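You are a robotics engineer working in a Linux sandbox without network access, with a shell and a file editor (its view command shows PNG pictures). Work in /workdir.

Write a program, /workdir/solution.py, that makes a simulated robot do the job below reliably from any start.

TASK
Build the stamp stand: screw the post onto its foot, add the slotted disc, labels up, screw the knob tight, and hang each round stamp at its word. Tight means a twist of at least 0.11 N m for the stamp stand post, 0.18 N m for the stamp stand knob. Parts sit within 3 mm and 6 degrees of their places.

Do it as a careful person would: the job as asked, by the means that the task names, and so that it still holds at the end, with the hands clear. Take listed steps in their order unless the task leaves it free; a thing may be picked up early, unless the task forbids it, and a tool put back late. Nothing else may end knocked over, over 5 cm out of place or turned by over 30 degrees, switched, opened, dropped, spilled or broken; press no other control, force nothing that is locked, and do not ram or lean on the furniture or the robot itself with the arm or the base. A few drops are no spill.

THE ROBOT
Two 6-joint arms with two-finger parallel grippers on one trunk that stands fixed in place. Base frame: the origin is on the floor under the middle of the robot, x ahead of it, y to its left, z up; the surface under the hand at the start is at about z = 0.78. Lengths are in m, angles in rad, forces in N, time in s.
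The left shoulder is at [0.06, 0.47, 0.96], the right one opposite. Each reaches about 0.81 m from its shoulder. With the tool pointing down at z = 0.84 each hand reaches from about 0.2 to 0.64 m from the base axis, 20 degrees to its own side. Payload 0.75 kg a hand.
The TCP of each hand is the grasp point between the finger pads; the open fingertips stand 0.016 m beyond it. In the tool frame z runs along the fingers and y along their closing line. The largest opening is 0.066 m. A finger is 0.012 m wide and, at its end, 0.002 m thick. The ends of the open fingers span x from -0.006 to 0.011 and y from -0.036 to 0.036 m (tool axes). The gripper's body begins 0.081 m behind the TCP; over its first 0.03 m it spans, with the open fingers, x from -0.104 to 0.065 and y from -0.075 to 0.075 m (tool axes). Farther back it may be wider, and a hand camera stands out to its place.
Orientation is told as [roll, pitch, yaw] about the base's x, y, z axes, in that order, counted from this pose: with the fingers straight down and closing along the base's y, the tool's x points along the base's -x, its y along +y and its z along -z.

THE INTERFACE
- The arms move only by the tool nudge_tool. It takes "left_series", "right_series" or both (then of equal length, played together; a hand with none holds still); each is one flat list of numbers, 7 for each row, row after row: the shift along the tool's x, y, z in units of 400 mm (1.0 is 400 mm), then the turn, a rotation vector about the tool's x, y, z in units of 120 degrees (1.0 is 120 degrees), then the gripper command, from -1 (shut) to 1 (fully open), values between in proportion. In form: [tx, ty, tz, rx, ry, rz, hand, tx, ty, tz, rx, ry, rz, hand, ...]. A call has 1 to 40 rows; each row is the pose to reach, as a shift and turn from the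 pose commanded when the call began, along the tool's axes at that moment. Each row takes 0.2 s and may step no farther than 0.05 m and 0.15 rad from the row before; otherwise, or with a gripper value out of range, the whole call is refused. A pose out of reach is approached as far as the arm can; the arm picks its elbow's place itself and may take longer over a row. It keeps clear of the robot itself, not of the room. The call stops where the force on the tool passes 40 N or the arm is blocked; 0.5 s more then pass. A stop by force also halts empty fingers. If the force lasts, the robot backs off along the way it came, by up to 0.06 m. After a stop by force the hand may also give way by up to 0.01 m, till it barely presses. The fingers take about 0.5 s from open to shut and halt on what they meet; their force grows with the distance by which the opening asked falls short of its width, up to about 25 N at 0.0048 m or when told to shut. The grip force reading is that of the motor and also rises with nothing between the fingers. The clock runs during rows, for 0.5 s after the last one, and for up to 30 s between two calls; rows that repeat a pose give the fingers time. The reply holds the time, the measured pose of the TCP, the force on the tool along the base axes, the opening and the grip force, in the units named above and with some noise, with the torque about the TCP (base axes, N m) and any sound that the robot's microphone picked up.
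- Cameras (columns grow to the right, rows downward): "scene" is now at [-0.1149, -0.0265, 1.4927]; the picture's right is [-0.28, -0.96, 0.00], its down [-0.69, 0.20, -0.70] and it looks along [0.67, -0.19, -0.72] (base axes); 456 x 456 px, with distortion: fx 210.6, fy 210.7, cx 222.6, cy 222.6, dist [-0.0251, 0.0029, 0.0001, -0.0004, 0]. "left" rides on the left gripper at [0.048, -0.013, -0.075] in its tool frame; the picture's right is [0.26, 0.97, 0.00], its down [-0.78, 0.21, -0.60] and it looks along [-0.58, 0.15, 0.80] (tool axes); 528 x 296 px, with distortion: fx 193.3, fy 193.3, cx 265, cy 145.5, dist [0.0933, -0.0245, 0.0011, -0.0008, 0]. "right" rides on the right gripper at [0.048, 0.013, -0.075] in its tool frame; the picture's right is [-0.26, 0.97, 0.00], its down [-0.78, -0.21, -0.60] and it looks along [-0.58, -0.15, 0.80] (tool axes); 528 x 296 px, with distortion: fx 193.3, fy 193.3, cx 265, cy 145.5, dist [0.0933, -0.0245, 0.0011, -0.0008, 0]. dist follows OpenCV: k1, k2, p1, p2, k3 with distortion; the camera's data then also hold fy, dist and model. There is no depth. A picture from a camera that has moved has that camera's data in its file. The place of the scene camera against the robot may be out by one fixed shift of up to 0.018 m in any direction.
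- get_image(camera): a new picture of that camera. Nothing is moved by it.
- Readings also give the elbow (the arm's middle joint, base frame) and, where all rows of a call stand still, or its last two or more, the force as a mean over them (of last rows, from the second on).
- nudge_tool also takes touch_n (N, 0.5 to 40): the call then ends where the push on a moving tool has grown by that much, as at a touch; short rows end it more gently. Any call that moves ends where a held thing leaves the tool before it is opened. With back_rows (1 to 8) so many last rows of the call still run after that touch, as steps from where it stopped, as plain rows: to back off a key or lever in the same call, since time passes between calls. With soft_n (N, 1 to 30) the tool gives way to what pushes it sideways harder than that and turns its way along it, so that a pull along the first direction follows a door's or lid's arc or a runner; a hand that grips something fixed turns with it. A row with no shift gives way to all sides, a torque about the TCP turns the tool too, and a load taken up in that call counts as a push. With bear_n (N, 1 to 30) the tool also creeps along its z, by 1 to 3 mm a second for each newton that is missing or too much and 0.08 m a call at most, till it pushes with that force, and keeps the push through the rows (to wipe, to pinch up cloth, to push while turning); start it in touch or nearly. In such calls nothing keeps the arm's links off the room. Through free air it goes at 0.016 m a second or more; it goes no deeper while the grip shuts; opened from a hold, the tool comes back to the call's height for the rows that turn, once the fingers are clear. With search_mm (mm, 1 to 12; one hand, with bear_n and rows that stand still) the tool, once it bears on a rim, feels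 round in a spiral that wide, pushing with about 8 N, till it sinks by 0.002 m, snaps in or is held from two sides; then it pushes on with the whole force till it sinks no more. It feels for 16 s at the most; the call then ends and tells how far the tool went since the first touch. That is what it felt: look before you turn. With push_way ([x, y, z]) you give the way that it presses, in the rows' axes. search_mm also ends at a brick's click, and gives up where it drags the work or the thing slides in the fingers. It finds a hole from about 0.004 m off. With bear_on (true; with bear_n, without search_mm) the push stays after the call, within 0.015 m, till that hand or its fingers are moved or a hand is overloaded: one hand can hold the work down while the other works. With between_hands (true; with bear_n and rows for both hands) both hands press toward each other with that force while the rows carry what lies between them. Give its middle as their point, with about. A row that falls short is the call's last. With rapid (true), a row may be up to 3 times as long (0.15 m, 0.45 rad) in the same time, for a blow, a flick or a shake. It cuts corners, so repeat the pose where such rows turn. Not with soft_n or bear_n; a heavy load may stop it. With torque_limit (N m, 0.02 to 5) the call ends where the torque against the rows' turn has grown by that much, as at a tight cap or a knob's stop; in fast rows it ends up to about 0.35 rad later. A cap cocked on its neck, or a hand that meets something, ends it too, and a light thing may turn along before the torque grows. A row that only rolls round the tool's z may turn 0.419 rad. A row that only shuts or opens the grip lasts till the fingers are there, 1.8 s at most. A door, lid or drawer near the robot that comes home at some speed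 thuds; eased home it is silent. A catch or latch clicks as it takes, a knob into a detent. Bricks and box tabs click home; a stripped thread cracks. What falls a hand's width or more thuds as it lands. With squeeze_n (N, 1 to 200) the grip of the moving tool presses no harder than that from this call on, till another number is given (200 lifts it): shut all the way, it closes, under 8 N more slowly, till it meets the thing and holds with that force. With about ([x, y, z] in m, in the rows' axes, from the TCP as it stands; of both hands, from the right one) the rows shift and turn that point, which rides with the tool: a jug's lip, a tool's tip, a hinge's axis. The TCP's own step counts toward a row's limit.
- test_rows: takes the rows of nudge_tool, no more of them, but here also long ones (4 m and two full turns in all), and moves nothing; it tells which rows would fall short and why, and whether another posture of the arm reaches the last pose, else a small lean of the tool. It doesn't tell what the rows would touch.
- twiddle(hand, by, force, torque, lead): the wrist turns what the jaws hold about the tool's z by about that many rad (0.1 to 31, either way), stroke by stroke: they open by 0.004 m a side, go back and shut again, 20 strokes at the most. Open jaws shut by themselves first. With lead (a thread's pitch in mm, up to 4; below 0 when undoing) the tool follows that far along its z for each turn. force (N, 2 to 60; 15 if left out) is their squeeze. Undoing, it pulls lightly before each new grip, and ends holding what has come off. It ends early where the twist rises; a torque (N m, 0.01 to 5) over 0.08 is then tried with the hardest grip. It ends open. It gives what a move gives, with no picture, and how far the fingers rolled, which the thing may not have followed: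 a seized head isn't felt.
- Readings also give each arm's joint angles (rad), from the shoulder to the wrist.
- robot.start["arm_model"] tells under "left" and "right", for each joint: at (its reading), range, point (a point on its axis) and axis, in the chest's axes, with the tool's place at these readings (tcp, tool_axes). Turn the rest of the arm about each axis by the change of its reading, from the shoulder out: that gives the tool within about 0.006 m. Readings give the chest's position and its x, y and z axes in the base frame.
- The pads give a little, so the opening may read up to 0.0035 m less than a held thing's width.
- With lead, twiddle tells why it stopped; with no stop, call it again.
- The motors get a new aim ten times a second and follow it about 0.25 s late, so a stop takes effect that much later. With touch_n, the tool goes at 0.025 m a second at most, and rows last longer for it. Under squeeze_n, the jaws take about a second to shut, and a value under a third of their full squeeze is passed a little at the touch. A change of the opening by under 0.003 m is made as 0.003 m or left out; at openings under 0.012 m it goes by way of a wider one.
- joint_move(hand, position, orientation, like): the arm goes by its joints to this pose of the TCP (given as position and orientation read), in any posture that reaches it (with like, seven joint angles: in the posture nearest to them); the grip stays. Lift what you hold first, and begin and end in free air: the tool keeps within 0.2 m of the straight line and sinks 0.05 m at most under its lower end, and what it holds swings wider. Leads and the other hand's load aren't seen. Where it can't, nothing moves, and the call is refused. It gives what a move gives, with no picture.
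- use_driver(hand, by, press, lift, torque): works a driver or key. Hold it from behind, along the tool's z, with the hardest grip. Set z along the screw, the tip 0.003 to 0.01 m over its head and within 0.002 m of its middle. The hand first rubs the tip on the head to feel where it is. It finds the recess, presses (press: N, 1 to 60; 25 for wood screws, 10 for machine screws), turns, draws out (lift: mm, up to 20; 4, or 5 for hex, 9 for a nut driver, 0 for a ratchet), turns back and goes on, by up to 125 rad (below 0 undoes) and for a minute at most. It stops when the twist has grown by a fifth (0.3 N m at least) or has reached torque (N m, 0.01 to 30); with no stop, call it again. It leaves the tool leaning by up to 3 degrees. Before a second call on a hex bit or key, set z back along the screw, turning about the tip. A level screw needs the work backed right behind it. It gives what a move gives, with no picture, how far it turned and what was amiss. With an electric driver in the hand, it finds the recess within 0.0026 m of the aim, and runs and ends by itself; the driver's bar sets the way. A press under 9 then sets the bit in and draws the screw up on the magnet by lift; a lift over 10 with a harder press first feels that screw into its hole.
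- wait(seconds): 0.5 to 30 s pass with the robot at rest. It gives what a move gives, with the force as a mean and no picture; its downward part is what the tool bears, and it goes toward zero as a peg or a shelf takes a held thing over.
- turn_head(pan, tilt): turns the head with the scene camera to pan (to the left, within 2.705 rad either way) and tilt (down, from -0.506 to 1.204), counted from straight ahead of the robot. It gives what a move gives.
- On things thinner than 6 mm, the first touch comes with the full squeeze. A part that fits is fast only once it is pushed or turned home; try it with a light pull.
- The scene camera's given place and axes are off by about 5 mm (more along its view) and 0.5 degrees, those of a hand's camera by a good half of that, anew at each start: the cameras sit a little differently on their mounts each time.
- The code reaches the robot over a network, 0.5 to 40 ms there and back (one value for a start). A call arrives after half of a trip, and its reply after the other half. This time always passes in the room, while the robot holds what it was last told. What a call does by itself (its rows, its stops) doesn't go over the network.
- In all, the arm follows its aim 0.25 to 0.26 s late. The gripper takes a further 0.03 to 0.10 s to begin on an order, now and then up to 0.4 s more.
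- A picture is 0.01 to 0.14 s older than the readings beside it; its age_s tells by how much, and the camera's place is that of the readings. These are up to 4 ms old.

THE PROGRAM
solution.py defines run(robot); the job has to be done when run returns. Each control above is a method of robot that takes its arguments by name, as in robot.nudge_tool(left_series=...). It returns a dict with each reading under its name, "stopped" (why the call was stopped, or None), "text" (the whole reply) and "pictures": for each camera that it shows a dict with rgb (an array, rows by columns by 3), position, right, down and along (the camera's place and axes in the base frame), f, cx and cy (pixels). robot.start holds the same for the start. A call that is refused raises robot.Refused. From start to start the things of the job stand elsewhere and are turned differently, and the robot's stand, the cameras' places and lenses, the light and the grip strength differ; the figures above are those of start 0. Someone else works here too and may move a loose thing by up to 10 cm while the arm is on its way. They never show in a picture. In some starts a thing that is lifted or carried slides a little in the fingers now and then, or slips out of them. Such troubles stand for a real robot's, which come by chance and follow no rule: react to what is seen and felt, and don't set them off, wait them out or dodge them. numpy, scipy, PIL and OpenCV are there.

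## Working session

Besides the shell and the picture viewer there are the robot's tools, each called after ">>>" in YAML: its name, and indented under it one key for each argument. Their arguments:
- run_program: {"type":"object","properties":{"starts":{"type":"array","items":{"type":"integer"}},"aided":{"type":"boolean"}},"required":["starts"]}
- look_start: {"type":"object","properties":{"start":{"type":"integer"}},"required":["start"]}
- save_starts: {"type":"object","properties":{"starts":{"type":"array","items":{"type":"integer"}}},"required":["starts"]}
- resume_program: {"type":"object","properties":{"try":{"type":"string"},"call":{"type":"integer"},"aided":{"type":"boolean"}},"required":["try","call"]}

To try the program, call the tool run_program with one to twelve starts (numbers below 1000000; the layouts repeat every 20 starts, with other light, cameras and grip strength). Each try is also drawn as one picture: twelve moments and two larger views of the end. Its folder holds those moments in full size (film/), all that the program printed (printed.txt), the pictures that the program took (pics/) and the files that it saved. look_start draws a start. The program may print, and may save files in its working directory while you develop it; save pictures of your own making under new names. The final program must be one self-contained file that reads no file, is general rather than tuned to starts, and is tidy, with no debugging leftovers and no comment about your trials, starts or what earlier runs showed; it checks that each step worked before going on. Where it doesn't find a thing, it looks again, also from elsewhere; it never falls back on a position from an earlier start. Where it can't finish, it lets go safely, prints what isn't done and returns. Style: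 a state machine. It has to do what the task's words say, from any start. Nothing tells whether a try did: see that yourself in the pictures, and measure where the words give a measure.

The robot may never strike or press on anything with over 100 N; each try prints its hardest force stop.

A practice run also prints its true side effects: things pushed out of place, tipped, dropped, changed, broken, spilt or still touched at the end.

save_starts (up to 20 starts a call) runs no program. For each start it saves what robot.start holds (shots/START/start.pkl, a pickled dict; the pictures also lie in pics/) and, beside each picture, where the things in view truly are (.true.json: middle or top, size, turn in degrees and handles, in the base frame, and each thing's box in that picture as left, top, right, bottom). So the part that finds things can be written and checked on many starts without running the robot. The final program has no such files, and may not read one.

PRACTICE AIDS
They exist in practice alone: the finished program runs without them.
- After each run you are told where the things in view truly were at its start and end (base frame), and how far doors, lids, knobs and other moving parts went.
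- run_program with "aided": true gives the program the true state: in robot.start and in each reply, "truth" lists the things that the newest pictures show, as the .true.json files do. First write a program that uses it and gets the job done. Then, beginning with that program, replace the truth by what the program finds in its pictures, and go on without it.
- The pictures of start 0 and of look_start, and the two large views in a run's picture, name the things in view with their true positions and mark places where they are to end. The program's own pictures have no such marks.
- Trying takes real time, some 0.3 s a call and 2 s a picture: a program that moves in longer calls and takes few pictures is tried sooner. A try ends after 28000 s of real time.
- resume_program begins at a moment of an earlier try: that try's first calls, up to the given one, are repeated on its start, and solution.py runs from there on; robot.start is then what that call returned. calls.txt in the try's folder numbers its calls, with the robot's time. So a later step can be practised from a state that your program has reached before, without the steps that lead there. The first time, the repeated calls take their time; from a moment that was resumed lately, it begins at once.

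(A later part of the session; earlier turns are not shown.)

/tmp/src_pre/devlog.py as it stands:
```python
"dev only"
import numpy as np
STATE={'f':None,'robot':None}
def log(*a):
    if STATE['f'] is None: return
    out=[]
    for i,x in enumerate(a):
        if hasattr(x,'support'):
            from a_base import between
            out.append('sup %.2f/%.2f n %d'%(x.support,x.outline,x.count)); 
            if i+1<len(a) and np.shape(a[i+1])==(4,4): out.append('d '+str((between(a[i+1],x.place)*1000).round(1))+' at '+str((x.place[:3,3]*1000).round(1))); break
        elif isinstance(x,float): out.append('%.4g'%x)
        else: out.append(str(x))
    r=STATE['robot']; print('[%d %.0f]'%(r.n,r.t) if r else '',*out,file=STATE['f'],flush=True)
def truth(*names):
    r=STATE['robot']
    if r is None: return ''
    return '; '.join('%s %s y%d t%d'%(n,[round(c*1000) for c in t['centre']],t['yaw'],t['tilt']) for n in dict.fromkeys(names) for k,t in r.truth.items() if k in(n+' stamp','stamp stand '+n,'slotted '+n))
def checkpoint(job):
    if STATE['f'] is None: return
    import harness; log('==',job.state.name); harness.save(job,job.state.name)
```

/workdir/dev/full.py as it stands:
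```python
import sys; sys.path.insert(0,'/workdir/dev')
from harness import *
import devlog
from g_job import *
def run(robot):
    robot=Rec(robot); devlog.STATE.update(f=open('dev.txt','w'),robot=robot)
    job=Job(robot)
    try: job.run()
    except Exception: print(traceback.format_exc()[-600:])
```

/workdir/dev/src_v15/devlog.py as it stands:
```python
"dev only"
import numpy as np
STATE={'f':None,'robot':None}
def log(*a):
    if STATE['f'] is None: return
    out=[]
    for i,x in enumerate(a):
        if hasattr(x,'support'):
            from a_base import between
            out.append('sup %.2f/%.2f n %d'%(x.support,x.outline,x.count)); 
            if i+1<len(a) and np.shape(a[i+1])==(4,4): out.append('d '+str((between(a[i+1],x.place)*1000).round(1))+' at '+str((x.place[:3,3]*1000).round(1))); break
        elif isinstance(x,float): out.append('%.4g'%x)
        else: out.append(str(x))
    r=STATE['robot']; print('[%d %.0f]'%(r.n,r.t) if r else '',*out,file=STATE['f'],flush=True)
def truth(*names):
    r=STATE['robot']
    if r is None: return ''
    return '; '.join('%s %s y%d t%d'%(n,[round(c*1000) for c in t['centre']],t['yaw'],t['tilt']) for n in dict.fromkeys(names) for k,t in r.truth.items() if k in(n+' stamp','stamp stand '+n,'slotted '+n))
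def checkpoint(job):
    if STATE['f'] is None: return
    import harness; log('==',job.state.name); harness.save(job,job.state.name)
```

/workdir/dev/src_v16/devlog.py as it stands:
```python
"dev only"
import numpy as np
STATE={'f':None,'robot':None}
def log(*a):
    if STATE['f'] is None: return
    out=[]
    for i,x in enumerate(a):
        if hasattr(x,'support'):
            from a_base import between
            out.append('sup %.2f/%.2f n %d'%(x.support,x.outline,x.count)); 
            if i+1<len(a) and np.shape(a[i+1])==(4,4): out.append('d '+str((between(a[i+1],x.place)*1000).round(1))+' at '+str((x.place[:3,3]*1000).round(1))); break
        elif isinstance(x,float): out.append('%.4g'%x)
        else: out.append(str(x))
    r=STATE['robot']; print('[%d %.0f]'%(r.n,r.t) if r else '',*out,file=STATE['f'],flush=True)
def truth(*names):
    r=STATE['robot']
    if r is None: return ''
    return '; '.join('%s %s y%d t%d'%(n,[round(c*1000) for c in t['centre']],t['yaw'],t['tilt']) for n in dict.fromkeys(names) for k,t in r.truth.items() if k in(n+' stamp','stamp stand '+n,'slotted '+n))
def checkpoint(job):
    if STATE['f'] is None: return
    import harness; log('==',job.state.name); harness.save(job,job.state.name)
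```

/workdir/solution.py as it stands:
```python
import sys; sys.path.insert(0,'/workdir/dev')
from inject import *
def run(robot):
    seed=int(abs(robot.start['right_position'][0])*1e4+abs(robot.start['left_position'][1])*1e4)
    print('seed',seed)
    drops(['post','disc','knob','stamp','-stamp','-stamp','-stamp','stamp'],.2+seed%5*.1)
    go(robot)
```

>>> run_program:
  starts: [64,68,76,77,79]
  aided: true

```text
start 64: the program ran to its end; ended at 1111 s after 387 calls; force stops 0; side effects: none; picture: runs/018_start64/film.png
truly, at the start (base frame, m): stamp stand foot middle [0.437, -0.196, 0.797], turned -46.0 degrees; slotted disc middle [0.463, -0.513, 0.79], turned -167.0 degrees; void stamp middle [0.351, -0.047, 0.814], turned -110.0 degrees; rush stamp middle [0.462, -0.372, 0.814], turned -171.0 degrees; due stamp middle [0.551, 0.026, 0.814], turned -80.0 degrees; posted stamp middle [0.38, -0.33, 0.814], turned -89.0 degrees; sent stamp middle [0.492, -0.034, 0.814], turned -115.0 degrees; copy stamp middle [0.529, -0.345, 0.814], turned 78.0 degrees; audit stamp middle [0.37, 0.054, 0.814], turned -81.0 degrees; draft stamp middle [0.428, -0.326, 0.814], turned -89.0 degrees; final stamp middle [0.425, -0.032, 0.814], turned 94.0 degrees; credit stamp middle [0.427, 0.019, 0.814], turned -96.0 degrees; stamp stand post middle [0.518, 0.078, 0.838], turned -98.0 degrees; stamp stand knob middle [0.459, 0.101, 0.789], turned -104.0 degrees; rubber stamp middle [0.64, -0.26, 0.817], turned -94.0 degrees; rubber stamp middle [0.64, -0.34, 0.817], turned -90.0 degrees
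truly, at the end (base frame, m): stamp stand foot middle [0.437, -0.196, 0.797], turned -46.0 degrees; slotted disc middle [0.463, -0.513, 0.79], turned -167.0 degrees; void stamp middle [0.351, -0.047, 0.814], turned -110.0 degrees; rush stamp middle [0.462, -0.372, 0.814], turned -171.0 degrees; due stamp middle [0.551, 0.025, 0.814], turned -80.0 degrees; posted stamp middle [0.38, -0.33, 0.814], turned -89.0 degrees; sent stamp middle [0.367, -0.001, 0.814], turned -104.0 degrees; copy stamp middle [0.529, -0.345, 0.814], turned 78.0 degrees; audit stamp middle [0.368, 0.05, 0.814], turned -82.0 degrees; draft stamp middle [0.428, -0.326, 0.814], turned -89.0 degrees; final stamp middle [0.398, -0.048, 0.814], turned -130.0 degrees; credit stamp middle [0.493, -0.321, 0.814], turned -144.0 degrees; stamp stand post middle [0.558, 0.058, 0.79], turned 124.0 degrees; stamp stand knob middle [0.459, 0.101, 0.789], turned -104.0 degrees; keypad safe four key middle [-0.075, -0.712, 1.021], slid to -0.0 (shut 0.0, open 0.002); keypad safe seven key middle [-0.075, -0.712, 0.995], slid to -0.0 (shut 0.0, open 0.002)
truly, parts that move: keypad safe four key slides from 0 (shut) to 2 (open) mm: -0 at the start, -0 to -0 on the way, -0 at the end; keypad safe seven key slides from 0 (shut) to 2 (open) mm: -0 at the start, -0 to -0 on the way, -0 at the end; seal embosser lever turns from 0 (shut) to 50 (open) degrees: -0 at the start, -0 to -0 on the way, -0 at the end; badge slot punch lever turns from 0 (shut) to 50 (open) degrees: -0 at the start, -0 to -0 on the way, -0 at the end; postal scale tare key slides from 0 (shut) to 2 (open) mm: -0 at the start, -0 to -0 on the way, -0 at the end
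seed 3506
PLACE_POST: the post has left the fingers
PLACE_POST: the post is not where it was
PLACE_POST: the post is not where it was
PLACE_POST: the post is not where it was
PLACE_POST: there is no way to take the post
PLACE_POST: there is no way to take the post
Not done: the post is not in its place; the disc is not in its place; the knob is not in its place; the void stamp is not in its place; the rush stamp is not in its place; the due stamp is not in its place; the posted stamp is not in its place; the sent stamp is not in its place; the copy stamp is not in its place; the audit stamp is not in its place; the draft stamp is not in its place; the final stamp is not in its place; the credit stamp is not in its place; the post is not tight; the knob is not tight.

start 68: the program ran to its end; ended at 809 s after 304 calls; force stops 1, the hardest at 40 N; side effects: none; picture: runs/018_start68/film.png
truly, at the start (base frame, m): stamp stand foot middle [0.331, -0.18, 0.797], turned -95.0 degrees; slotted disc middle [0.371, -0.47, 0.79], turned -34.0 degrees; void stamp middle [0.313, -0.072, 0.814], turned 72.0 degrees; rush stamp middle [0.454, -0.211, 0.814], turned -110.0 degrees; due stamp middle [0.376, -0.009, 0.814], turned -89.0 degrees; posted stamp middle [0.283, -0.317, 0.814], turned -87.0 degrees; sent stamp middle [0.413, -0.076, 0.814], turned 66.0 degrees; copy stamp middle [0.452, -0.312, 0.814], turned -25.0 degrees; audit stamp middle [0.269, 0.044, 0.814], turned -148.0 degrees; draft stamp middle [0.343, -0.29, 0.814], turned -89.0 degrees; final stamp middle [0.261, -0.038, 0.814], turned 78.0 degrees; credit stamp middle [0.412, 0.047, 0.814], turned 11.0 degrees; stamp stand post middle [0.458, -0.018, 0.838], turned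 -112.0 degrees; stamp stand knob middle [0.327, 0.136, 0.789], turned -167.0 degrees; seal embosser lever middle [0.609, 0.01, 0.899], turned to -0.0 degrees (shut 0.0, open 50.0); rubber stamp middle [0.54, -0.34, 0.817], turned -90.0 degrees
truly, at the end (base frame, m): stamp stand foot middle [0.331, -0.18, 0.797], turned -95.0 degrees; slotted disc middle [0.371, -0.47, 0.79], turned -34.0 degrees; void stamp middle [0.309, 0.025, 0.814], turned 33.0 degrees; rush stamp middle [0.471, -0.223, 0.814], turned -146.0 degrees; due stamp middle [0.376, -0.009, 0.814], turned -89.0 degrees; posted stamp middle [0.283, -0.317, 0.814], turned -87.0 degrees; sent stamp middle [0.325, -0.022, 0.814], turned 78.0 degrees; copy stamp middle [0.354, -0.342, 0.814], turned -76.0 degrees; audit stamp middle [0.269, 0.044, 0.814], turned -148.0 degrees; draft stamp middle [0.306, -0.374, 0.814], turned -100.0 degrees; final stamp middle [0.261, -0.038, 0.814], turned 78.0 degrees; credit stamp middle [0.412, 0.047, 0.814], turned 11.0 degrees; stamp stand post middle [0.463, -0.18, 0.79], turned 166.0 degrees; stamp stand knob middle [0.327, 0.136, 0.789], turned -167.0 degrees; postal scale tare key middle [0.502, 0.505, 0.81], slid to -0.0 (shut 0.0, open 0.002); blunt pencil middle [0.522, -0.503, 0.784], turned -92.0 degrees
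truly, parts that move: seal embosser lever turns from 0 (shut) to 50 (open) degrees: -0 at the start, -0 to -0 on the way, -0 at the end; badge slot punch lever turns from 0 (shut) to 50 (open) degrees: -0 at the start, -0 to -0 on the way, -0 at the end; postal scale tare key slides from 0 (shut) to 2 (open) mm: -0 at the start, -0 to -0 on the way, -0 at the end
seed 3887
PLACE_POST: the post has left the fingers
PLACE_POST: there is no way to take the post
PLACE_POST: there is no way to take the post
PLACE_POST: there is no way to take the post
PLACE_POST: the left arm stopped: stopped in row 7 (left hand): the force on the tool passed its limit at 40 N (the readings are from after the stop); the commanded pose is now the measured one
PLACE_POST: there is no way to take the post
Not done: the post is not in its place; the disc is not in its place; the knob is not in its place; the void stamp is not in its place; the rush stamp is not in its place; the due stamp is not in its place; the posted stamp is not in its place; the sent stamp is not in its place; the copy stamp is not in its place; the audit stamp is not in its place; the draft stamp is not in its place; the final stamp is not in its place; the credit stamp is not in its place; the post is not tight; the knob is not tight.

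start 76: the program ran to its end; ended at 961 s after 455 calls; force stops 0; side effects: none; picture: runs/018_start76/film.png
truly, at the start (base frame, m): stamp stand foot middle [0.458, -0.152, 0.797], turned 163.0 degrees; slotted disc middle [0.449, -0.476, 0.79], turned -88.0 degrees; void stamp middle [0.314, -0.146, 0.814], turned -125.0 degrees; rush stamp middle [0.433, -0.318, 0.814], turned -102.0 degrees; due stamp middle [0.454, 0.096, 0.814], turned -138.0 degrees; posted stamp middle [0.318, -0.318, 0.814], turned -93.0 degrees; sent stamp middle [0.488, -0.024, 0.814], turned -118.0 degrees; copy stamp middle [0.519, -0.265, 0.814], turned -85.0 degrees; audit stamp middle [0.302, -0.034, 0.814], turned -65.0 degrees; draft stamp middle [0.336, -0.221, 0.814], turned 53.0 degrees; final stamp middle [0.405, -0.035, 0.814], turned 158.0 degrees; credit stamp middle [0.385, 0.023, 0.814], turned 155.0 degrees; stamp stand post middle [0.443, 0.146, 0.838], turned -77.0 degrees; stamp stand knob middle [0.301, 0.132, 0.789], turned -113.0 degrees; seal embosser lever middle [0.659, 0.01, 0.899], turned to -0.0 degrees (shut 0.0, open 50.0); seal embosser middle [0.645, 0.01, 0.824], turned -90.0 degrees
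truly, at the end (base frame, m): stamp stand foot middle [0.458, -0.152, 0.797], turned 163.0 degrees; slotted disc middle [0.439, -0.341, 0.808], turned -77.0 degrees; void stamp middle [0.314, -0.146, 0.814], turned -125.0 degrees; rush stamp middle [0.417, -0.269, 0.8], turned -140.0 degrees; due stamp middle [0.454, 0.096, 0.814], turned -138.0 degrees; posted stamp middle [0.314, -0.091, 0.814], turned -68.0 degrees; sent stamp middle [0.345, -0.009, 0.814], turned -129.0 degrees; copy stamp middle [0.297, -0.186, 0.814], turned -105.0 degrees; audit stamp middle [0.302, -0.034, 0.814], turned -65.0 degrees; draft stamp middle [0.346, -0.059, 0.814], turned 66.0 degrees; final stamp middle [0.405, -0.035, 0.814], turned 158.0 degrees; credit stamp middle [0.385, 0.023, 0.814], turned 155.0 degrees; stamp stand post middle [0.458, -0.152, 0.86], turned 51.0 degrees; stamp stand knob middle [0.301, 0.132, 0.789], turned -113.0 degrees; postal scale tare key middle [0.552, 0.505, 0.81], slid to -0.0 (shut 0.0, open 0.002); blunt pencil middle [0.572, -0.503, 0.784], turned -92.0 degrees
truly, parts that move: seal embosser lever turns from 0 (shut) to 50 (open) degrees: -0 at the start, -0 to -0 on the way, -0 at the end; badge slot punch lever turns from 0 (shut) to 50 (open) degrees: -0 at the start, -0 to -0 on the way, -0 at the end; postal scale tare key slides from 0 (shut) to 2 (open) mm: -0 at the start, -0 to -0 on the way, -0 at the end
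seed 3366
PLACE_POST: the post has left the fingers
PLACE_DISC: the disc has left the fingers
PLACE_DISC: there is no way to take the disc
PLACE_DISC: there is no way to take the disc
PLACE_DISC: there is no way to take the disc
PLACE_DISC: there is no way to take the disc
PLACE_DISC: there is no way to take the disc
Not done: the disc is not in its place; the knob is not in its place; the void stamp is not in its place; the rush stamp is not in its place; the due stamp is not in its place; the posted stamp is not in its place; the sent stamp is not in its place; the copy stamp is not in its place; the audit stamp is not in its place; the draft stamp is not in its place; the final stamp is not in its place; the credit stamp is not in its place; the knob is not tight.

start 77: the program ran to its end; ended at 1126 s after 446 calls; force stops 0; side effects: none; picture: runs/018_start77/film.png
truly, at the start (base frame, m): stamp stand foot middle [0.361, -0.182, 0.797], turned -164.0 degrees; slotted disc middle [0.34, -0.482, 0.79], turned -13.0 degrees; void stamp middle [0.377, -0.062, 0.814], turned 89.0 degrees; rush stamp middle [0.409, -0.328, 0.814], turned -92.0 degrees; due stamp middle [0.354, 0.067, 0.814], turned 111.0 degrees; posted stamp middle [0.242, -0.32, 0.814], turned 87.0 degrees; sent stamp middle [0.452, -0.036, 0.814], turned 80.0 degrees; copy stamp middle [0.458, -0.305, 0.814], turned -62.0 degrees; audit stamp middle [0.244, 0.015, 0.814], turned -9.0 degrees; draft stamp middle [0.33, -0.339, 0.814], turned -70.0 degrees; final stamp middle [0.292, -0.036, 0.814], turned 176.0 degrees; credit stamp middle [0.417, 0.048, 0.814], turned 175.0 degrees; stamp stand post middle [0.44, 0.131, 0.838], turned -59.0 degrees; stamp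 stand knob middle [0.367, 0.124, 0.789], turned 55.0 degrees; seal embosser lever middle [0.609, 0.01, 0.899], turned to -0.0 degrees (shut 0.0, open 50.0); rubber stamp middle [0.54, -0.26, 0.817], turned -94.0 degrees
truly, at the end (base frame, m): stamp stand foot middle [0.361, -0.182, 0.797], turned -164.0 degrees; slotted disc middle [0.34, -0.482, 0.79], turned -13.0 degrees; void stamp middle [0.244, -0.098, 0.814], turned 101.0 degrees; rush stamp middle [0.409, -0.328, 0.814], turned -92.0 degrees; due stamp middle [0.244, 0.101, 0.814], turned 101.0 degrees; posted stamp middle [0.242, -0.32, 0.814], turned 87.0 degrees; sent stamp middle [0.241, -0.259, 0.814], turned 80.0 degrees; copy stamp middle [0.458, -0.305, 0.814], turned -62.0 degrees; audit stamp middle [0.257, -0.372, 0.814], turned -51.0 degrees; draft stamp middle [0.33, -0.339, 0.814], turned -70.0 degrees; final stamp middle [0.288, -0.307, 0.814], turned 151.0 degrees; credit stamp middle [0.487, 0.03, 0.792], turned 5.0 degrees; stamp stand post middle [0.413, 0.011, 0.79], turned 55.0 degrees; stamp stand knob middle [0.367, 0.124, 0.789], turned 55.0 degrees; blunt pencil middle [0.522, -0.503, 0.784], turned -92.0 degrees; postal scale tare key middle [0.502, 0.505, 0.81], slid to -0.0 (shut 0.0, open 0.002)
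truly, parts that move: seal embosser lever turns from 0 (shut) to 50 (open) degrees: -0 at the start, -0 to -0 on the way, -0 at the end; badge slot punch lever turns from 0 (shut) to 50 (open) degrees: -0 at the start, -0 to -0 on the way, -0 at the end; postal scale tare key slides from 0 (shut) to 2 (open) mm: -0 at the start, -0 to -0 on the way, -0 at the end
seed 3403
PLACE_POST: the post has left the fingers
PLACE_POST: the credit stamp is not where it was
There is no sign of the credit stamp.
PLACE_POST: there is no way to take the post
PLACE_POST: there is no way to take the post
PLACE_POST: there is no way to take the post
PLACE_POST: there is no way to take the post
Not done: the post is not in its place; the disc is not in its place; the knob is not in its place; the void stamp is not in its place; the rush stamp is not in its place; the due stamp is not in its place; the posted stamp is not in its place; the sent stamp is not in its place; the copy stamp is not in its place; the audit stamp is not in its place; the draft stamp is not in its place; the final stamp is not in its place; the credit stamp is not in its place; the post is not tight; the knob is not tight.

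start 79: the program ran to its end; ended at 603 s after 267 calls; force stops 0; side effects: none; picture: runs/018_start79/film.png
truly, at the start (base frame, m): stamp stand foot middle [0.317, -0.126, 0.797], turned -97.0 degrees; slotted disc middle [0.357, -0.459, 0.79], turned -41.0 degrees; void stamp middle [0.411, -0.115, 0.814], turned -97.0 degrees; rush stamp middle [0.47, -0.254, 0.814], turned -93.0 degrees; due stamp middle [0.414, 0.043, 0.814], turned 12.0 degrees; posted stamp middle [0.268, -0.264, 0.814], turned -122.0 degrees; sent stamp middle [0.468, -0.084, 0.814], turned 175.0 degrees; copy stamp middle [0.412, -0.266, 0.814], turned -112.0 degrees; audit stamp middle [0.272, 0.106, 0.814], turned 92.0 degrees; draft stamp middle [0.335, -0.242, 0.814], turned -88.0 degrees; final stamp middle [0.26, 0.015, 0.814], turned -72.0 degrees; credit stamp middle [0.329, -0.001, 0.814], turned -60.0 degrees; stamp stand post middle [0.463, 0.019, 0.838], turned -91.0 degrees; stamp stand knob middle [0.408, 0.125, 0.789], turned 89.0 degrees; seal embosser lever middle [0.609, 0.01, 0.899], turned to -0.0 degrees (shut 0.0, open 50.0); rubber stamp middle [0.54, -0.34, 0.817], turned -90.0 degrees
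truly, at the end (base frame, m): stamp stand foot middle [0.317, -0.126, 0.797], turned -97.0 degrees; slotted disc middle [0.357, -0.459, 0.79], turned -41.0 degrees; void stamp middle [0.37, -0.282, 0.814], turned -111.0 degrees; rush stamp middle [0.47, -0.254, 0.814], turned -93.0 degrees; due stamp middle [0.435, -0.313, 0.814], turned -21.0 degrees; posted stamp middle [0.268, -0.264, 0.814], turned -122.0 degrees; sent stamp middle [0.386, -0.33, 0.814], turned 140.0 degrees; copy stamp middle [0.412, -0.266, 0.814], turned -112.0 degrees; audit stamp middle [0.261, 0.119, 0.814], turned 92.0 degrees; draft stamp middle [0.335, -0.242, 0.814], turned -88.0 degrees; final stamp middle [0.322, -0.282, 0.814], turned -104.0 degrees; credit stamp middle [0.434, -0.219, 0.814], turned -71.0 degrees; stamp stand post middle [0.351, -0.049, 0.79], turned -68.0 degrees; stamp stand knob middle [0.408, 0.125, 0.789], turned 89.0 degrees; postal scale tare key middle [0.502, 0.505, 0.81], slid to -0.0 (shut 0.0, open 0.002); blunt pencil middle [0.522, -0.503, 0.784], turned -92.0 degrees
truly, parts that move: seal embosser lever turns from 0 (shut) to 50 (open) degrees: -0 at the start, -0 to -0 on the way, -0 at the end; postal scale tare key slides from 0 (shut) to 2 (open) mm: -0 at the start, -0 to -0 on the way, -0 at the end; badge slot punch lever turns from 0 (shut) to 50 (open) degrees: -0 at the start, -0 to -0 on the way, -0 at the end
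seed 4425
PLACE_POST: the post has left the fingers
PLACE_POST: there is no way to take the post
PLACE_POST: there is no way to take the post
PLACE_POST: there is no way to take the post
PLACE_POST: there is no way to take the post
PLACE_POST: there is no way to take the post
Not done: the post is not in its place; the disc is not in its place; the knob is not in its place; the void stamp is not in its place; the rush stamp is not in its place; the due stamp is not in its place; the posted stamp is not in its place; the sent stamp is not in its place; the copy stamp is not in its place; the audit stamp is not in its place; the draft stamp is not in its place; the final stamp is not in its place; the credit stamp is not in its place; the post is not tight; the knob is not tight.
```

```bash
cd /workdir; cp dev/full.py solution.py; cp -r src dev/src_v19; df -h /workdir | tail -1; du -sh runs
```

```text
/dev/vda        252G  8.2G   74G  11% /
3.3G	runs
```

>>> run_program:
  starts: [100,101,102,103,105,106,107,108,109,110]
  aided: true

```text
start 100: the program ran to its end; ended at 805 s after 496 calls; force stops 0; side effects: none; picture: runs/019_start100/film.png
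truly, at the start (base frame, m): stamp stand foot middle [0.334, -0.17, 0.797], turned 91.0 degrees; slotted disc middle [0.351, -0.49, 0.79], turned -37.0 degrees; void stamp middle [0.305, -0.077, 0.814], turned -112.0 degrees; rush stamp middle [0.382, -0.266, 0.814], turned -115.0 degrees; due stamp middle [0.387, 0.038, 0.814], turned -161.0 degrees; posted stamp middle [0.268, -0.319, 0.814], turned -77.0 degrees; sent stamp middle [0.383, -0.026, 0.814], turned -148.0 degrees; copy stamp middle [0.46, -0.331, 0.814], turned -96.0 degrees; audit stamp middle [0.268, 0.042, 0.814], turned -114.0 degrees; draft stamp middle [0.366, -0.321, 0.814], turned -105.0 degrees; final stamp middle [0.309, -0.013, 0.814], turned -56.0 degrees; credit stamp middle [0.328, 0.072, 0.814], turned 27.0 degrees; stamp stand post middle [0.356, 0.121, 0.838], turned -62.0 degrees; stamp stand knob middle [0.305, 0.129, 0.789], turned -114.0 degrees; seal embosser lever middle [0.609, 0.01, 0.899], turned to -0.0 degrees (shut 0.0, open 50.0); rubber stamp middle [0.54, -0.34, 0.817], turned -90.0 degrees
truly, at the end (base frame, m): stamp stand foot middle [0.333, -0.17, 0.797], turned 91.0 degrees; slotted disc middle [0.333, -0.169, 0.897], turned 18.0 degrees; void stamp middle [0.353, -0.233, 0.876], turned 78.0 degrees; rush stamp middle [0.388, -0.209, 0.876], turned 129.0 degrees; due stamp middle [0.401, -0.168, 0.876], turned -147.0 degrees; posted stamp middle [0.387, -0.13, 0.876], turned -113.0 degrees; sent stamp middle [0.354, -0.105, 0.876], turned -137.0 degrees; copy stamp middle [0.312, -0.107, 0.876], turned -45.0 degrees; audit stamp middle [0.28, -0.129, 0.876], turned -114.0 degrees; draft stamp middle [0.267, -0.169, 0.876], turned 30.0 degrees; final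 stamp middle [0.28, -0.209, 0.876], turned 143.0 degrees; credit stamp middle [0.314, -0.233, 0.876], turned -84.0 degrees; stamp stand post middle [0.333, -0.17, 0.86], turned -77.0 degrees; stamp stand knob middle [0.333, -0.17, 0.916], turned 75.0 degrees; blunt pencil middle [0.522, -0.503, 0.784], turned -92.0 degrees; postal scale tare key middle [0.502, 0.505, 0.81], slid to -0.0 (shut 0.0, open 0.002)
truly, parts that move: seal embosser lever turns from 0 (shut) to 50 (open) degrees: -0 at the start, -0 to -0 on the way, -0 at the end; badge slot punch lever turns from 0 (shut) to 50 (open) degrees: -0 at the start, -0 to -0 on the way, -0 at the end; postal scale tare key slides from 0 (shut) to 2 (open) mm: -0 at the start, -0 to -0 on the way, -0 at the end
The stamp stand is built.

start 101: the program ran to its end; ended at 820 s after 530 calls; force stops 0; side effects: none; picture: runs/019_start101/film.png
truly, at the start (base frame, m): stamp stand foot middle [0.395, -0.201, 0.797], turned -86.0 degrees; slotted disc middle [0.359, -0.538, 0.79], turned 153.0 degrees; void stamp middle [0.255, -0.18, 0.814], turned -66.0 degrees; rush stamp middle [0.4, -0.319, 0.814], turned -72.0 degrees; due stamp middle [0.324, -0.021, 0.814], turned -86.0 degrees; posted stamp middle [0.288, -0.328, 0.814], turned -71.0 degrees; sent stamp middle [0.388, -0.096, 0.814], turned -142.0 degrees; copy stamp middle [0.441, -0.381, 0.814], turned 21.0 degrees; audit stamp middle [0.275, -0.038, 0.814], turned 96.0 degrees; draft stamp middle [0.277, -0.235, 0.814], turned -151.0 degrees; final stamp middle [0.332, -0.096, 0.814], turned -150.0 degrees; credit stamp middle [0.263, 0.022, 0.814], turned 52.0 degrees; stamp stand post middle [0.363, 0.108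, 0.838], turned -92.0 degrees; stamp stand knob middle [0.305, 0.105, 0.789], turned -85.0 degrees; rubber stamp middle [0.54, -0.39, 0.817], turned -90.0 degrees; rubber stamp middle [0.54, -0.31, 0.817], turned -94.0 degrees
truly, at the end (base frame, m): stamp stand foot middle [0.394, -0.201, 0.797], turned -85.0 degrees; slotted disc middle [0.394, -0.201, 0.897], turned -172.0 degrees; void stamp middle [0.385, -0.135, 0.876], turned -1.0 degrees; rush stamp middle [0.347, -0.153, 0.876], turned -33.0 degrees; due stamp middle [0.329, -0.189, 0.876], turned -54.0 degrees; posted stamp middle [0.333, -0.23, 0.876], turned 74.0 degrees; sent stamp middle [0.362, -0.259, 0.876], turned 23.0 degrees; copy stamp middle [0.404, -0.267, 0.876], turned -112.0 degrees; audit stamp middle [0.44, -0.249, 0.876], turned 62.0 degrees; draft stamp middle [0.461, -0.213, 0.876], turned 180.0 degrees; final stamp middle [0.454, -0.172, 0.876], turned -48.0 degrees; credit stamp middle [0.425, -0.143, 0.876], turned 117.0 degrees; stamp stand post middle [0.394, -0.201, 0.86], turned -115.0 degrees; stamp stand knob middle [0.394, -0.201, 0.916], turned -33.0 degrees; postal scale tare key middle [0.502, 0.455, 0.81], slid to -0.0 (shut 0.0, open 0.002); blunt pencil middle [0.522, -0.553, 0.784], turned -92.0 degrees
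truly, parts that move: seal embosser lever turns from 0 (shut) to 50 (open) degrees: -0 at the start, -0 to -0 on the way, -0 at the end; badge slot punch lever turns from 0 (shut) to 50 (open) degrees: -0 at the start, -0 to -0 on the way, -0 at the end; postal scale tare key slides from 0 (shut) to 2 (open) mm: -0 at the start, -0 to -0 on the way, -0 at the end
The stamp stand is built.

start 102: the program ran to its end; ended at 840 s after 501 calls; force stops 0; side effects: none; picture: runs/019_start102/film.png
truly, at the start (base frame, m): stamp stand foot middle [0.443, -0.199, 0.797], turned -92.0 degrees; slotted disc middle [0.416, -0.49, 0.79], turned -36.0 degrees; void stamp middle [0.376, -0.08, 0.814], turned 88.0 degrees; rush stamp middle [0.339, -0.248, 0.814], turned -61.0 degrees; due stamp middle [0.43, -0.075, 0.814], turned -96.0 degrees; posted stamp middle [0.328, -0.302, 0.814], turned -94.0 degrees; sent stamp middle [0.507, -0.069, 0.814], turned 163.0 degrees; copy stamp middle [0.512, -0.304, 0.814], turned -91.0 degrees; audit stamp middle [0.345, -0.03, 0.814], turned -89.0 degrees; draft stamp middle [0.382, -0.325, 0.814], turned -95.0 degrees; final stamp middle [0.336, -0.158, 0.814], turned -178.0 degrees; credit stamp middle [0.495, 0.004, 0.814], turned -91.0 degrees; stamp stand post middle [0.507, 0.08, 0.838], turned -94.0 degrees; stamp stand knob middle [0.38, 0.144, 0.789], turned -7.0 degrees; rubber stamp middle [0.59, -0.34, 0.817], turned -90.0 degrees; rubber stamp middle [0.59, -0.26, 0.817], turned -94.0 degrees
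truly, at the end (base frame, m): stamp stand foot middle [0.443, -0.199, 0.797], turned -91.0 degrees; slotted disc middle [0.444, -0.199, 0.897], turned 1.0 degrees; void stamp middle [0.444, -0.266, 0.876], turned -131.0 degrees; rush stamp middle [0.483, -0.253, 0.876], turned -148.0 degrees; due stamp middle [0.508, -0.218, 0.876], turned -10.0 degrees; posted stamp middle [0.508, -0.177, 0.876], turned -63.0 degrees; sent stamp middle [0.482, -0.144, 0.876], turned 158.0 degrees; copy stamp middle [0.443, -0.132, 0.876], turned -101.0 degrees; audit stamp middle [0.404, -0.146, 0.876], turned -92.0 degrees; draft stamp middle [0.38, -0.178, 0.876], turned -3.0 degrees; final stamp middle [0.38, -0.22, 0.876], turned -143.0 degrees; credit stamp middle [0.406, -0.254, 0.876], turned 163.0 degrees; stamp stand post middle [0.443, -0.199, 0.86], turned -125.0 degrees; stamp stand knob middle [0.443, -0.199, 0.916], turned -143.0 degrees; blunt pencil middle [0.572, -0.503, 0.784], turned -92.0 degrees; postal scale tare key middle [0.552, 0.505, 0.81], slid to -0.0 (shut 0.0, open 0.002)
truly, parts that move: seal embosser lever turns from 0 (shut) to 50 (open) degrees: -0 at the start, -0 to -0 on the way, -0 at the end; badge slot punch lever turns from 0 (shut) to 50 (open) degrees: -0 at the start, -0 to -0 on the way, -0 at the end; postal scale tare key slides from 0 (shut) to 2 (open) mm: -0 at the start, -0 to -0 on the way, -0 at the end
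The stamp stand is built.

start 103: the program ran to its end; ended at 918 s after 561 calls; force stops 0; side effects: none; picture: runs/019_start103/film.png
truly, at the start (base frame, m): stamp stand foot middle [0.364, -0.153, 0.797], turned -111.0 degrees; slotted disc middle [0.362, -0.456, 0.79], turned -32.0 degrees; void stamp middle [0.321, -0.046, 0.814], turned 98.0 degrees; rush stamp middle [0.395, -0.305, 0.814], turned -90.0 degrees; due stamp middle [0.454, 0.002, 0.814], turned -121.0 degrees; posted stamp middle [0.277, -0.304, 0.814], turned -86.0 degrees; sent stamp middle [0.375, -0.02, 0.814], turned 177.0 degrees; copy stamp middle [0.461, -0.274, 0.814], turned -72.0 degrees; audit stamp middle [0.251, -0.086, 0.814], turned -79.0 degrees; draft stamp middle [0.258, -0.218, 0.814], turned 177.0 degrees; final stamp middle [0.294, 0.051, 0.814], turned 0.0 degrees; credit stamp middle [0.42, 0.069, 0.814], turned -118.0 degrees; stamp stand post middle [0.373, 0.102, 0.838], turned -99.0 degrees; stamp stand knob middle [0.414, 0.213, 0.789], turned 122.0 degrees; seal embosser lever middle [0.609, 0.01, 0.899], turned to -0.0 degrees (shut 0.0, open 50.0); seal embosser middle [0.595, 0.01, 0.824], turned -90.0 degrees
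truly, at the end (base frame, m): stamp stand foot middle [0.363, -0.153, 0.797], turned -111.0 degrees; slotted disc middle [0.364, -0.153, 0.897], turned 17.0 degrees; void stamp middle [0.384, -0.216, 0.876], turned -88.0 degrees; rush stamp middle [0.417, -0.194, 0.876], turned -139.0 degrees; due stamp middle [0.431, -0.154, 0.876], turned -116.0 degrees; posted stamp middle [0.419, -0.116, 0.876], turned -124.0 degrees; sent stamp middle [0.386, -0.089, 0.876], turned -174.0 degrees; copy stamp middle [0.345, -0.088, 0.876], turned -119.0 degrees; audit stamp middle [0.311, -0.112, 0.876], turned 18.0 degrees; draft stamp middle [0.297, -0.15, 0.876], turned 148.0 degrees; final stamp middle [0.309, -0.19, 0.876], turned -92.0 degrees; credit stamp middle [0.342, -0.217, 0.876], turned 153.0 degrees; stamp stand post middle [0.363, -0.153, 0.86], turned -129.0 degrees; stamp stand knob middle [0.363, -0.153, 0.916], turned 180.0 degrees; blunt pencil middle [0.522, -0.503, 0.784], turned -92.0 degrees; postal scale tare key middle [0.502, 0.505, 0.81], slid to -0.0 (shut 0.0, open 0.002)
truly, parts that move: seal embosser lever turns from 0 (shut) to 50 (open) degrees: -0 at the start, -0 to -0 on the way, -0 at the end; badge slot punch lever turns from 0 (shut) to 50 (open) degrees: -0 at the start, -0 to -0 on the way, -0 at the end; postal scale tare key slides from 0 (shut) to 2 (open) mm: -0 at the start, -0 to -0 on the way, -0 at the end
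PLACE_DISC: the disc is not where it was
The stamp stand is built.

start 105: the program ran to its end; ended at 841 s after 519 calls; force stops 0; side effects: none; picture: runs/019_start105/film.png
truly, at the start (base frame, m): stamp stand foot middle [0.421, -0.241, 0.797], turned -1.0 degrees; slotted disc middle [0.409, -0.58, 0.79], turned 38.0 degrees; void stamp middle [0.518, -0.182, 0.814], turned -55.0 degrees; rush stamp middle [0.515, -0.273, 0.814], turned -75.0 degrees; due stamp middle [0.415, 0.035, 0.814], turned -86.0 degrees; posted stamp middle [0.314, -0.3, 0.814], turned -73.0 degrees; sent stamp middle [0.408, -0.11, 0.814], turned -177.0 degrees; copy stamp middle [0.512, -0.356, 0.814], turned -85.0 degrees; audit stamp middle [0.306, -0.06, 0.814], turned -138.0 degrees; draft stamp middle [0.399, -0.38, 0.814], turned -87.0 degrees; final stamp middle [0.317, -0.194, 0.814], turned 87.0 degrees; credit stamp middle [0.417, -0.058, 0.814], turned 170.0 degrees; stamp stand post middle [0.517, 0.068, 0.838], turned -94.0 degrees; stamp stand knob middle [0.307, 0.05, 0.789], turned 116.0 degrees; rubber stamp middle [0.59, -0.39, 0.817], turned -90.0 degrees; seal embosser lever middle [0.659, -0.04, 0.899], turned to -0.0 degrees (shut 0.0, open 50.0)
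truly, at the end (base frame, m): stamp stand foot middle [0.42, -0.241, 0.797], turned -1.0 degrees; slotted disc middle [0.421, -0.241, 0.897], turned 91.0 degrees; void stamp middle [0.487, -0.241, 0.876], turned -179.0 degrees; rush stamp middle [0.475, -0.2, 0.876], turned 160.0 degrees; due stamp middle [0.439, -0.177, 0.876], turned -133.0 degrees; posted stamp middle [0.399, -0.177, 0.876], turned -6.0 degrees; sent stamp middle [0.366, -0.203, 0.876], turned -47.0 degrees; copy stamp middle [0.355, -0.243, 0.876], turned -76.0 degrees; audit stamp middle [0.369, -0.282, 0.876], turned 89.0 degrees; draft stamp middle [0.403, -0.305, 0.876], turned 164.0 degrees; final stamp middle [0.443, -0.305, 0.876], turned -132.0 degrees; credit stamp middle [0.476, -0.279, 0.876], turned 160.0 degrees; stamp stand post middle [0.42, -0.241, 0.86], turned -85.0 degrees; stamp stand knob middle [0.42, -0.241, 0.916], turned 64.0 degrees; postal scale tare key middle [0.552, 0.455, 0.81], slid to -0.0 (shut 0.0, open 0.002); blunt pencil middle [0.572, -0.553, 0.784], turned -92.0 degrees
truly, parts that move: seal embosser lever turns from 0 (shut) to 50 (open) degrees: -0 at the start, -0 to -0 on the way, -0 at the end; badge slot punch lever turns from 0 (shut) to 50 (open) degrees: -0 at the start, -0 to -0 on the way, -0 at the end; postal scale tare key slides from 0 (shut) to 2 (open) mm: -0 at the start, -0 to -0 on the way, -0 at the end
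The stamp stand is built.

start 106: the program ran to its end; ended at 1535 s after 742 calls; force stops 0; side effects: none; picture: runs/019_start106/film.png
truly, at the start (base frame, m): stamp stand foot middle [0.324, -0.165, 0.797], turned -92.0 degrees; slotted disc middle [0.397, -0.429, 0.79], turned 172.0 degrees; void stamp middle [0.355, -0.022, 0.814], turned -116.0 degrees; rush stamp middle [0.376, -0.273, 0.814], turned -132.0 degrees; due stamp middle [0.376, 0.081, 0.814], turned -109.0 degrees; posted stamp middle [0.243, -0.274, 0.814], turned -102.0 degrees; sent stamp middle [0.433, -0.05, 0.814], turned 109.0 degrees; copy stamp middle [0.461, -0.205, 0.814], turned -26.0 degrees; audit stamp middle [0.272, 0.084, 0.814], turned -114.0 degrees; draft stamp middle [0.308, -0.286, 0.814], turned -135.0 degrees; final stamp middle [0.297, -0.037, 0.814], turned -78.0 degrees; credit stamp middle [0.257, 0.026, 0.814], turned 47.0 degrees; stamp stand post middle [0.444, 0.13, 0.838], turned -127.0 degrees; stamp stand knob middle [0.342, 0.198, 0.789], turned -111.0 degrees; rubber stamp middle [0.54, -0.34, 0.817], turned -90.0 degrees; rubber stamp middle [0.54, -0.26, 0.817], turned -94.0 degrees
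truly, at the end (base frame, m): stamp stand foot middle [0.324, -0.165, 0.797], turned -92.0 degrees; slotted disc middle [0.324, -0.166, 0.897], turned -157.0 degrees; void stamp middle [0.299, -0.104, 0.876], turned -101.0 degrees; rush stamp middle [0.267, -0.13, 0.876], turned 60.0 degrees; due stamp middle [0.366, 0.009, 0.792], turned 130.0 degrees; posted stamp middle [0.274, -0.209, 0.876], turned -151.0 degrees; sent stamp middle [0.31, -0.231, 0.876], turned 74.0 degrees; copy stamp middle [0.35, -0.227, 0.876], turned 145.0 degrees; audit stamp middle [0.381, -0.2, 0.876], turned -114.0 degrees; draft stamp middle [0.392, -0.161, 0.876], turned -34.0 degrees; final stamp middle [0.376, -0.121, 0.876], turned -76.0 degrees; credit stamp middle [0.34, -0.102, 0.876], turned -14.0 degrees; stamp stand post middle [0.324, -0.165, 0.86], turned -148.0 degrees; stamp stand knob middle [0.324, -0.165, 0.916], turned 138.0 degrees; blunt pencil middle [0.522, -0.503, 0.784], turned -92.0 degrees; postal scale tare key middle [0.502, 0.505, 0.81], slid to -0.0 (shut 0.0, open 0.002)
truly, parts that move: seal embosser lever turns from 0 (shut) to 50 (open) degrees: -0 at the start, -0 to -0 on the way, -0 at the end; badge slot punch lever turns from 0 (shut) to 50 (open) degrees: -0 at the start, -0 to -0 on the way, -0 at the end; postal scale tare key slides from 0 (shut) to 2 (open) mm: -0 at the start, -0 to -0 on the way, -0 at the end
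PLACE_POST: the left arm stopped: stopped in row 5 (left hand): the held thing left the tool; the commanded pose is now the measured one
HANG_STAMP: the due stamp is not where it was
HANG_STAMP: there is no way to take the due stamp
HANG_STAMP: there is no way to take the due stamp
HANG_STAMP: there is no way to take the due stamp
HANG_STAMP: there is no way to take the due stamp
HANG_STAMP: there is no way to take the due stamp
Not done: the due stamp is not in its place.

start 107: the program ran to its end; ended at 1252 s after 667 calls; force stops 0; side effects: none; picture: runs/019_start107/film.png
truly, at the start (base frame, m): stamp stand foot middle [0.453, -0.173, 0.797], turned -134.0 degrees; slotted disc middle [0.384, -0.527, 0.79], turned -85.0 degrees; void stamp middle [0.321, -0.065, 0.814], turned -72.0 degrees; rush stamp middle [0.391, -0.356, 0.814], turned -62.0 degrees; due stamp middle [0.516, 0.099, 0.814], turned 34.0 degrees; posted stamp middle [0.446, -0.405, 0.814], turned -1.0 degrees; sent stamp middle [0.411, -0.059, 0.814], turned 14.0 degrees; copy stamp middle [0.514, -0.307, 0.814], turned 15.0 degrees; audit stamp middle [0.408, 0.1, 0.814], turned -85.0 degrees; draft stamp middle [0.333, -0.215, 0.814], turned -65.0 degrees; final stamp middle [0.3, -0.124, 0.814], turned 107.0 degrees; credit stamp middle [0.296, 0.022, 0.814], turned -98.0 degrees; stamp stand post middle [0.458, 0.13, 0.838], turned -52.0 degrees; stamp stand knob middle [0.317, 0.123, 0.789], turned 43.0 degrees; seal embosser lever middle [0.659, 0.01, 0.899], turned to -0.0 degrees (shut 0.0, open 50.0); seal embosser middle [0.645, 0.01, 0.824], turned -90.0 degrees
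truly, at the end (base frame, m): stamp stand foot middle [0.451, -0.173, 0.797], turned -133.0 degrees; slotted disc middle [0.451, -0.174, 0.897], turned -24.0 degrees; void stamp middle [0.424, -0.234, 0.876], turned 129.0 degrees; rush stamp middle [0.464, -0.239, 0.876], turned -127.0 degrees; due stamp middle [0.501, -0.218, 0.876], turned 3.0 degrees; posted stamp middle [0.517, -0.181, 0.876], turned 51.0 degrees; sent stamp middle [0.508, -0.141, 0.876], turned 115.0 degrees; copy stamp middle [0.53, -0.302, 0.792], turned 132.0 degrees; audit stamp middle [0.439, -0.109, 0.876], turned -113.0 degrees; draft stamp middle [0.402, -0.129, 0.876], turned -112.0 degrees; final stamp middle [0.385, -0.166, 0.876], turned 156.0 degrees; credit stamp middle [0.393, -0.207, 0.876], turned 116.0 degrees; stamp stand post middle [0.451, -0.174, 0.86], turned -93.0 degrees; stamp stand knob middle [0.451, -0.174, 0.916], turned 41.0 degrees; blunt pencil middle [0.572, -0.503, 0.784], turned -92.0 degrees; postal scale tare key middle [0.552, 0.505, 0.81], slid to -0.0 (shut 0.0, open 0.002)
truly, parts that move: seal embosser lever turns from 0 (shut) to 50 (open) degrees: -0 at the start, -0 to -0 on the way, -0 at the end; badge slot punch lever turns from 0 (shut) to 50 (open) degrees: -0 at the start, -0 to -0 on the way, -0 at the end; postal scale tare key slides from 0 (shut) to 2 (open) mm: -0 at the start, -0 to -0 on the way, -0 at the end
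HANG_STAMP: the copy stamp does not lie in the fingers as it was gripped
RECOVER: the copy stamp is not where it was
HANG_STAMP: there is no way to take the copy stamp
HANG_STAMP: there is no way to take the copy stamp
HANG_STAMP: there is no way to take the copy stamp
HANG_STAMP: there is no way to take the copy stamp
Not done: the copy stamp is not in its place.

start 108: the program ran to its end; ended at 844 s after 526 calls; force stops 0; side effects: none; picture: runs/019_start108/film.png
truly, at the start (base frame, m): stamp stand foot middle [0.331, -0.18, 0.797], turned -95.0 degrees; slotted disc middle [0.371, -0.47, 0.79], turned -34.0 degrees; void stamp middle [0.313, -0.072, 0.814], turned 72.0 degrees; rush stamp middle [0.454, -0.211, 0.814], turned -110.0 degrees; due stamp middle [0.376, -0.009, 0.814], turned -89.0 degrees; posted stamp middle [0.283, -0.317, 0.814], turned -87.0 degrees; sent stamp middle [0.413, -0.076, 0.814], turned 66.0 degrees; copy stamp middle [0.452, -0.312, 0.814], turned -25.0 degrees; audit stamp middle [0.269, 0.044, 0.814], turned -148.0 degrees; draft stamp middle [0.343, -0.29, 0.814], turned -89.0 degrees; final stamp middle [0.261, -0.038, 0.814], turned 78.0 degrees; credit stamp middle [0.412, 0.047, 0.814], turned 11.0 degrees; stamp stand post middle [0.458, -0.018, 0.838], turned -112.0 degrees; stamp stand knob middle [0.327, 0.136, 0.789], turned -167.0 degrees; rubber stamp middle [0.54, -0.34, 0.817], turned -90.0 degrees; rubber stamp middle [0.54, -0.26, 0.817], turned -94.0 degrees
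truly, at the end (base frame, m): stamp stand foot middle [0.33, -0.181, 0.797], turned -94.0 degrees; slotted disc middle [0.331, -0.181, 0.897], turned 22.0 degrees; void stamp middle [0.356, -0.243, 0.876], turned 98.0 degrees; rush stamp middle [0.388, -0.216, 0.876], turned 119.0 degrees; due stamp middle [0.397, -0.177, 0.876], turned -59.0 degrees; posted stamp middle [0.382, -0.139, 0.876], turned -121.0 degrees; sent stamp middle [0.347, -0.116, 0.876], turned 84.0 degrees; copy stamp middle [0.306, -0.119, 0.876], turned 53.0 degrees; audit stamp middle [0.274, -0.147, 0.876], turned -144.0 degrees; draft stamp middle [0.263, -0.185, 0.876], turned -7.0 degrees; final stamp middle [0.28, -0.225, 0.876], turned -90.0 degrees; credit stamp middle [0.314, -0.246, 0.876], turned -80.0 degrees; stamp stand knob middle [0.33, -0.181, 0.916], turned 60.0 degrees; blunt pencil middle [0.522, -0.503, 0.784], turned -92.0 degrees; postal scale tare key middle [0.502, 0.505, 0.81], slid to -0.0 (shut 0.0, open 0.002); blunt pencil middle [0.546, -0.503, 0.784], turned -91.0 degrees
truly, parts that move: seal embosser lever turns from 0 (shut) to 50 (open) degrees: -0 at the start, -0 to -0 on the way, -0 at the end; postal scale tare key slides from 0 (shut) to 2 (open) mm: -0 at the start, -0 to -0 on the way, -0 at the end; badge slot punch lever turns from 0 (shut) to 50 (open) degrees: -0 at the start, -0 to -0 on the way, -0 at the end
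The stamp stand is built.

start 109: the program ran to its end; ended at 771 s after 473 calls; force stops 0; side effects: none; picture: runs/019_start109/film.png
truly, at the start (base frame, m): stamp stand foot middle [0.354, -0.22, 0.797], turned 158.0 degrees; slotted disc middle [0.381, -0.553, 0.79], turned 50.0 degrees; void stamp middle [0.332, -0.103, 0.814], turned -31.0 degrees; rush stamp middle [0.468, -0.303, 0.814], turned -91.0 degrees; due stamp middle [0.421, 0.029, 0.814], turned 43.0 degrees; posted stamp middle [0.284, -0.33, 0.814], turned -110.0 degrees; sent stamp middle [0.414, -0.065, 0.814], turned -62.0 degrees; copy stamp middle [0.402, -0.369, 0.814], turned 172.0 degrees; audit stamp middle [0.329, 0.044, 0.814], turned 110.0 degrees; draft stamp middle [0.347, -0.401, 0.814], turned 74.0 degrees; final stamp middle [0.243, -0.138, 0.814], turned -46.0 degrees; credit stamp middle [0.339, -0.008, 0.814], turned -104.0 degrees; stamp stand post middle [0.391, 0.088, 0.838], turned -54.0 degrees; stamp stand knob middle [0.304, 0.124, 0.789], turned 7.0 degrees; postal scale tare key middle [0.502, 0.455, 0.81], slid to -0.0 (shut 0.0, open 0.002); postal scale middle [0.58, 0.51, 0.799], turned -90.0 degrees
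truly, at the end (base frame, m): stamp stand foot middle [0.353, -0.221, 0.797], turned 159.0 degrees; slotted disc middle [0.353, -0.221, 0.897], turned 108.0 degrees; void stamp middle [0.417, -0.201, 0.876], turned -107.0 degrees; rush stamp middle [0.393, -0.167, 0.876], turned -146.0 degrees; due stamp middle [0.354, -0.155, 0.876], turned 7.0 degrees; posted stamp middle [0.315, -0.166, 0.876], turned 104.0 degrees; sent stamp middle [0.29, -0.2, 0.876], turned -17.0 degrees; copy stamp middle [0.29, -0.241, 0.876], turned -55.0 degrees; audit stamp middle [0.313, -0.274, 0.876], turned -140.0 degrees; draft stamp middle [0.352, -0.287, 0.876], turned -58.0 degrees; final stamp middle [0.393, -0.275, 0.876], turned 163.0 degrees; credit stamp middle [0.416, -0.242, 0.876], turned -100.0 degrees; stamp stand post middle [0.353, -0.221, 0.86], turned -71.0 degrees; stamp stand knob middle [0.353, -0.221, 0.916], turned 8.0 degrees; postal scale tare key middle [0.502, 0.455, 0.81], slid to -0.0 (shut 0.0, open 0.002); blunt pencil middle [0.522, -0.553, 0.784], turned -92.0 degrees
truly, parts that move: postal scale tare key slides from 0 (shut) to 2 (open) mm: -0 at the start, -0 to -0 on the way, -0 at the end; seal embosser lever turns from 0 (shut) to 50 (open) degrees: -0 at the start, -0 to -0 on the way, -0 at the end; badge slot punch lever turns from 0 (shut) to 50 (open) degrees: -0 at the start, -0 to -0 on the way, -0 at the end
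The stamp stand is built.

start 110: the program ran to its end; ended at 670 s after 223 calls; force stops 0; side effects: none; picture: runs/019_start110/film.png
truly, at the start (base frame, m): stamp stand foot middle [0.358, -0.236, 0.797], turned 121.0 degrees; slotted disc middle [0.348, -0.519, 0.79], turned 48.0 degrees; void stamp middle [0.343, -0.079, 0.814], turned -139.0 degrees; rush stamp middle [0.379, -0.35, 0.814], turned -100.0 degrees; due stamp middle [0.437, -0.028, 0.814], turned -98.0 degrees; posted stamp middle [0.271, -0.353, 0.814], turned 117.0 degrees; sent stamp middle [0.466, -0.143, 0.814], turned -79.0 degrees; copy stamp middle [0.468, -0.322, 0.814], turned -102.0 degrees; audit stamp middle [0.287, -0.005, 0.814], turned -103.0 degrees; draft stamp middle [0.25, -0.267, 0.814], turned -89.0 degrees; final stamp middle [0.27, -0.065, 0.814], turned 137.0 degrees; credit stamp middle [0.401, -0.081, 0.814], turned -1.0 degrees; stamp stand post middle [0.457, 0.088, 0.838], turned -72.0 degrees; stamp stand knob middle [0.321, 0.093, 0.789], turned -108.0 degrees; postal scale tare key middle [0.502, 0.455, 0.81], slid to -0.0 (shut 0.0, open 0.002); postal scale middle [0.58, 0.51, 0.799], turned -90.0 degrees
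truly, at the end (base frame, m): stamp stand foot middle [0.358, -0.236, 0.797], turned 121.0 degrees; slotted disc middle [0.348, -0.519, 0.79], turned 48.0 degrees; void stamp middle [0.343, -0.079, 0.814], turned -139.0 degrees; rush stamp middle [0.379, -0.35, 0.814], turned -100.0 degrees; due stamp middle [0.437, -0.028, 0.814], turned -98.0 degrees; posted stamp middle [0.271, -0.353, 0.814], turned 117.0 degrees; sent stamp middle [0.466, -0.143, 0.814], turned -79.0 degrees; copy stamp middle [0.468, -0.322, 0.814], turned -102.0 degrees; audit stamp middle [0.287, -0.005, 0.814], turned -103.0 degrees; draft stamp middle [0.25, -0.267, 0.814], turned -89.0 degrees; final stamp middle [0.27, -0.065, 0.814], turned 137.0 degrees; credit stamp middle [0.401, -0.081, 0.814], turned -1.0 degrees; stamp stand post middle [0.369, -0.207, 0.859], turned -82.0 degrees; stamp stand knob middle [0.321, 0.093, 0.789], turned -108.0 degrees; postal scale tare key middle [0.502, 0.455, 0.81], slid to -0.0 (shut 0.0, open 0.002); blunt pencil middle [0.522, -0.553, 0.784], turned -92.0 degrees
truly, parts that move: postal scale tare key slides from 0 (shut) to 2 (open) mm: -0 at the start, -0 to -0 on the way, -0 at the end; seal embosser lever turns from 0 (shut) to 50 (open) degrees: -0 at the start, -0 to -0 on the way, -0 at the end; badge slot punch lever turns from 0 (shut) to 50 (open) degrees: -0 at the start, -0 to -0 on the way, -0 at the end
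PLACE_POST: the post has left the fingers
PLACE_POST: there is no way to take the post
There is no sign of the post.
Not done: the post is not in its place; the disc is not in its place; the knob is not in its place; the void stamp is not in its place; the rush stamp is not in its place; the due stamp is not in its place; the posted stamp is not in its place; the sent stamp is not in its place; the copy stamp is not in its place; the audit stamp is not in its place; the draft stamp is not in its place; the final stamp is not in its place; the credit stamp is not in its place; the post is not tight; the knob is not tight.
```

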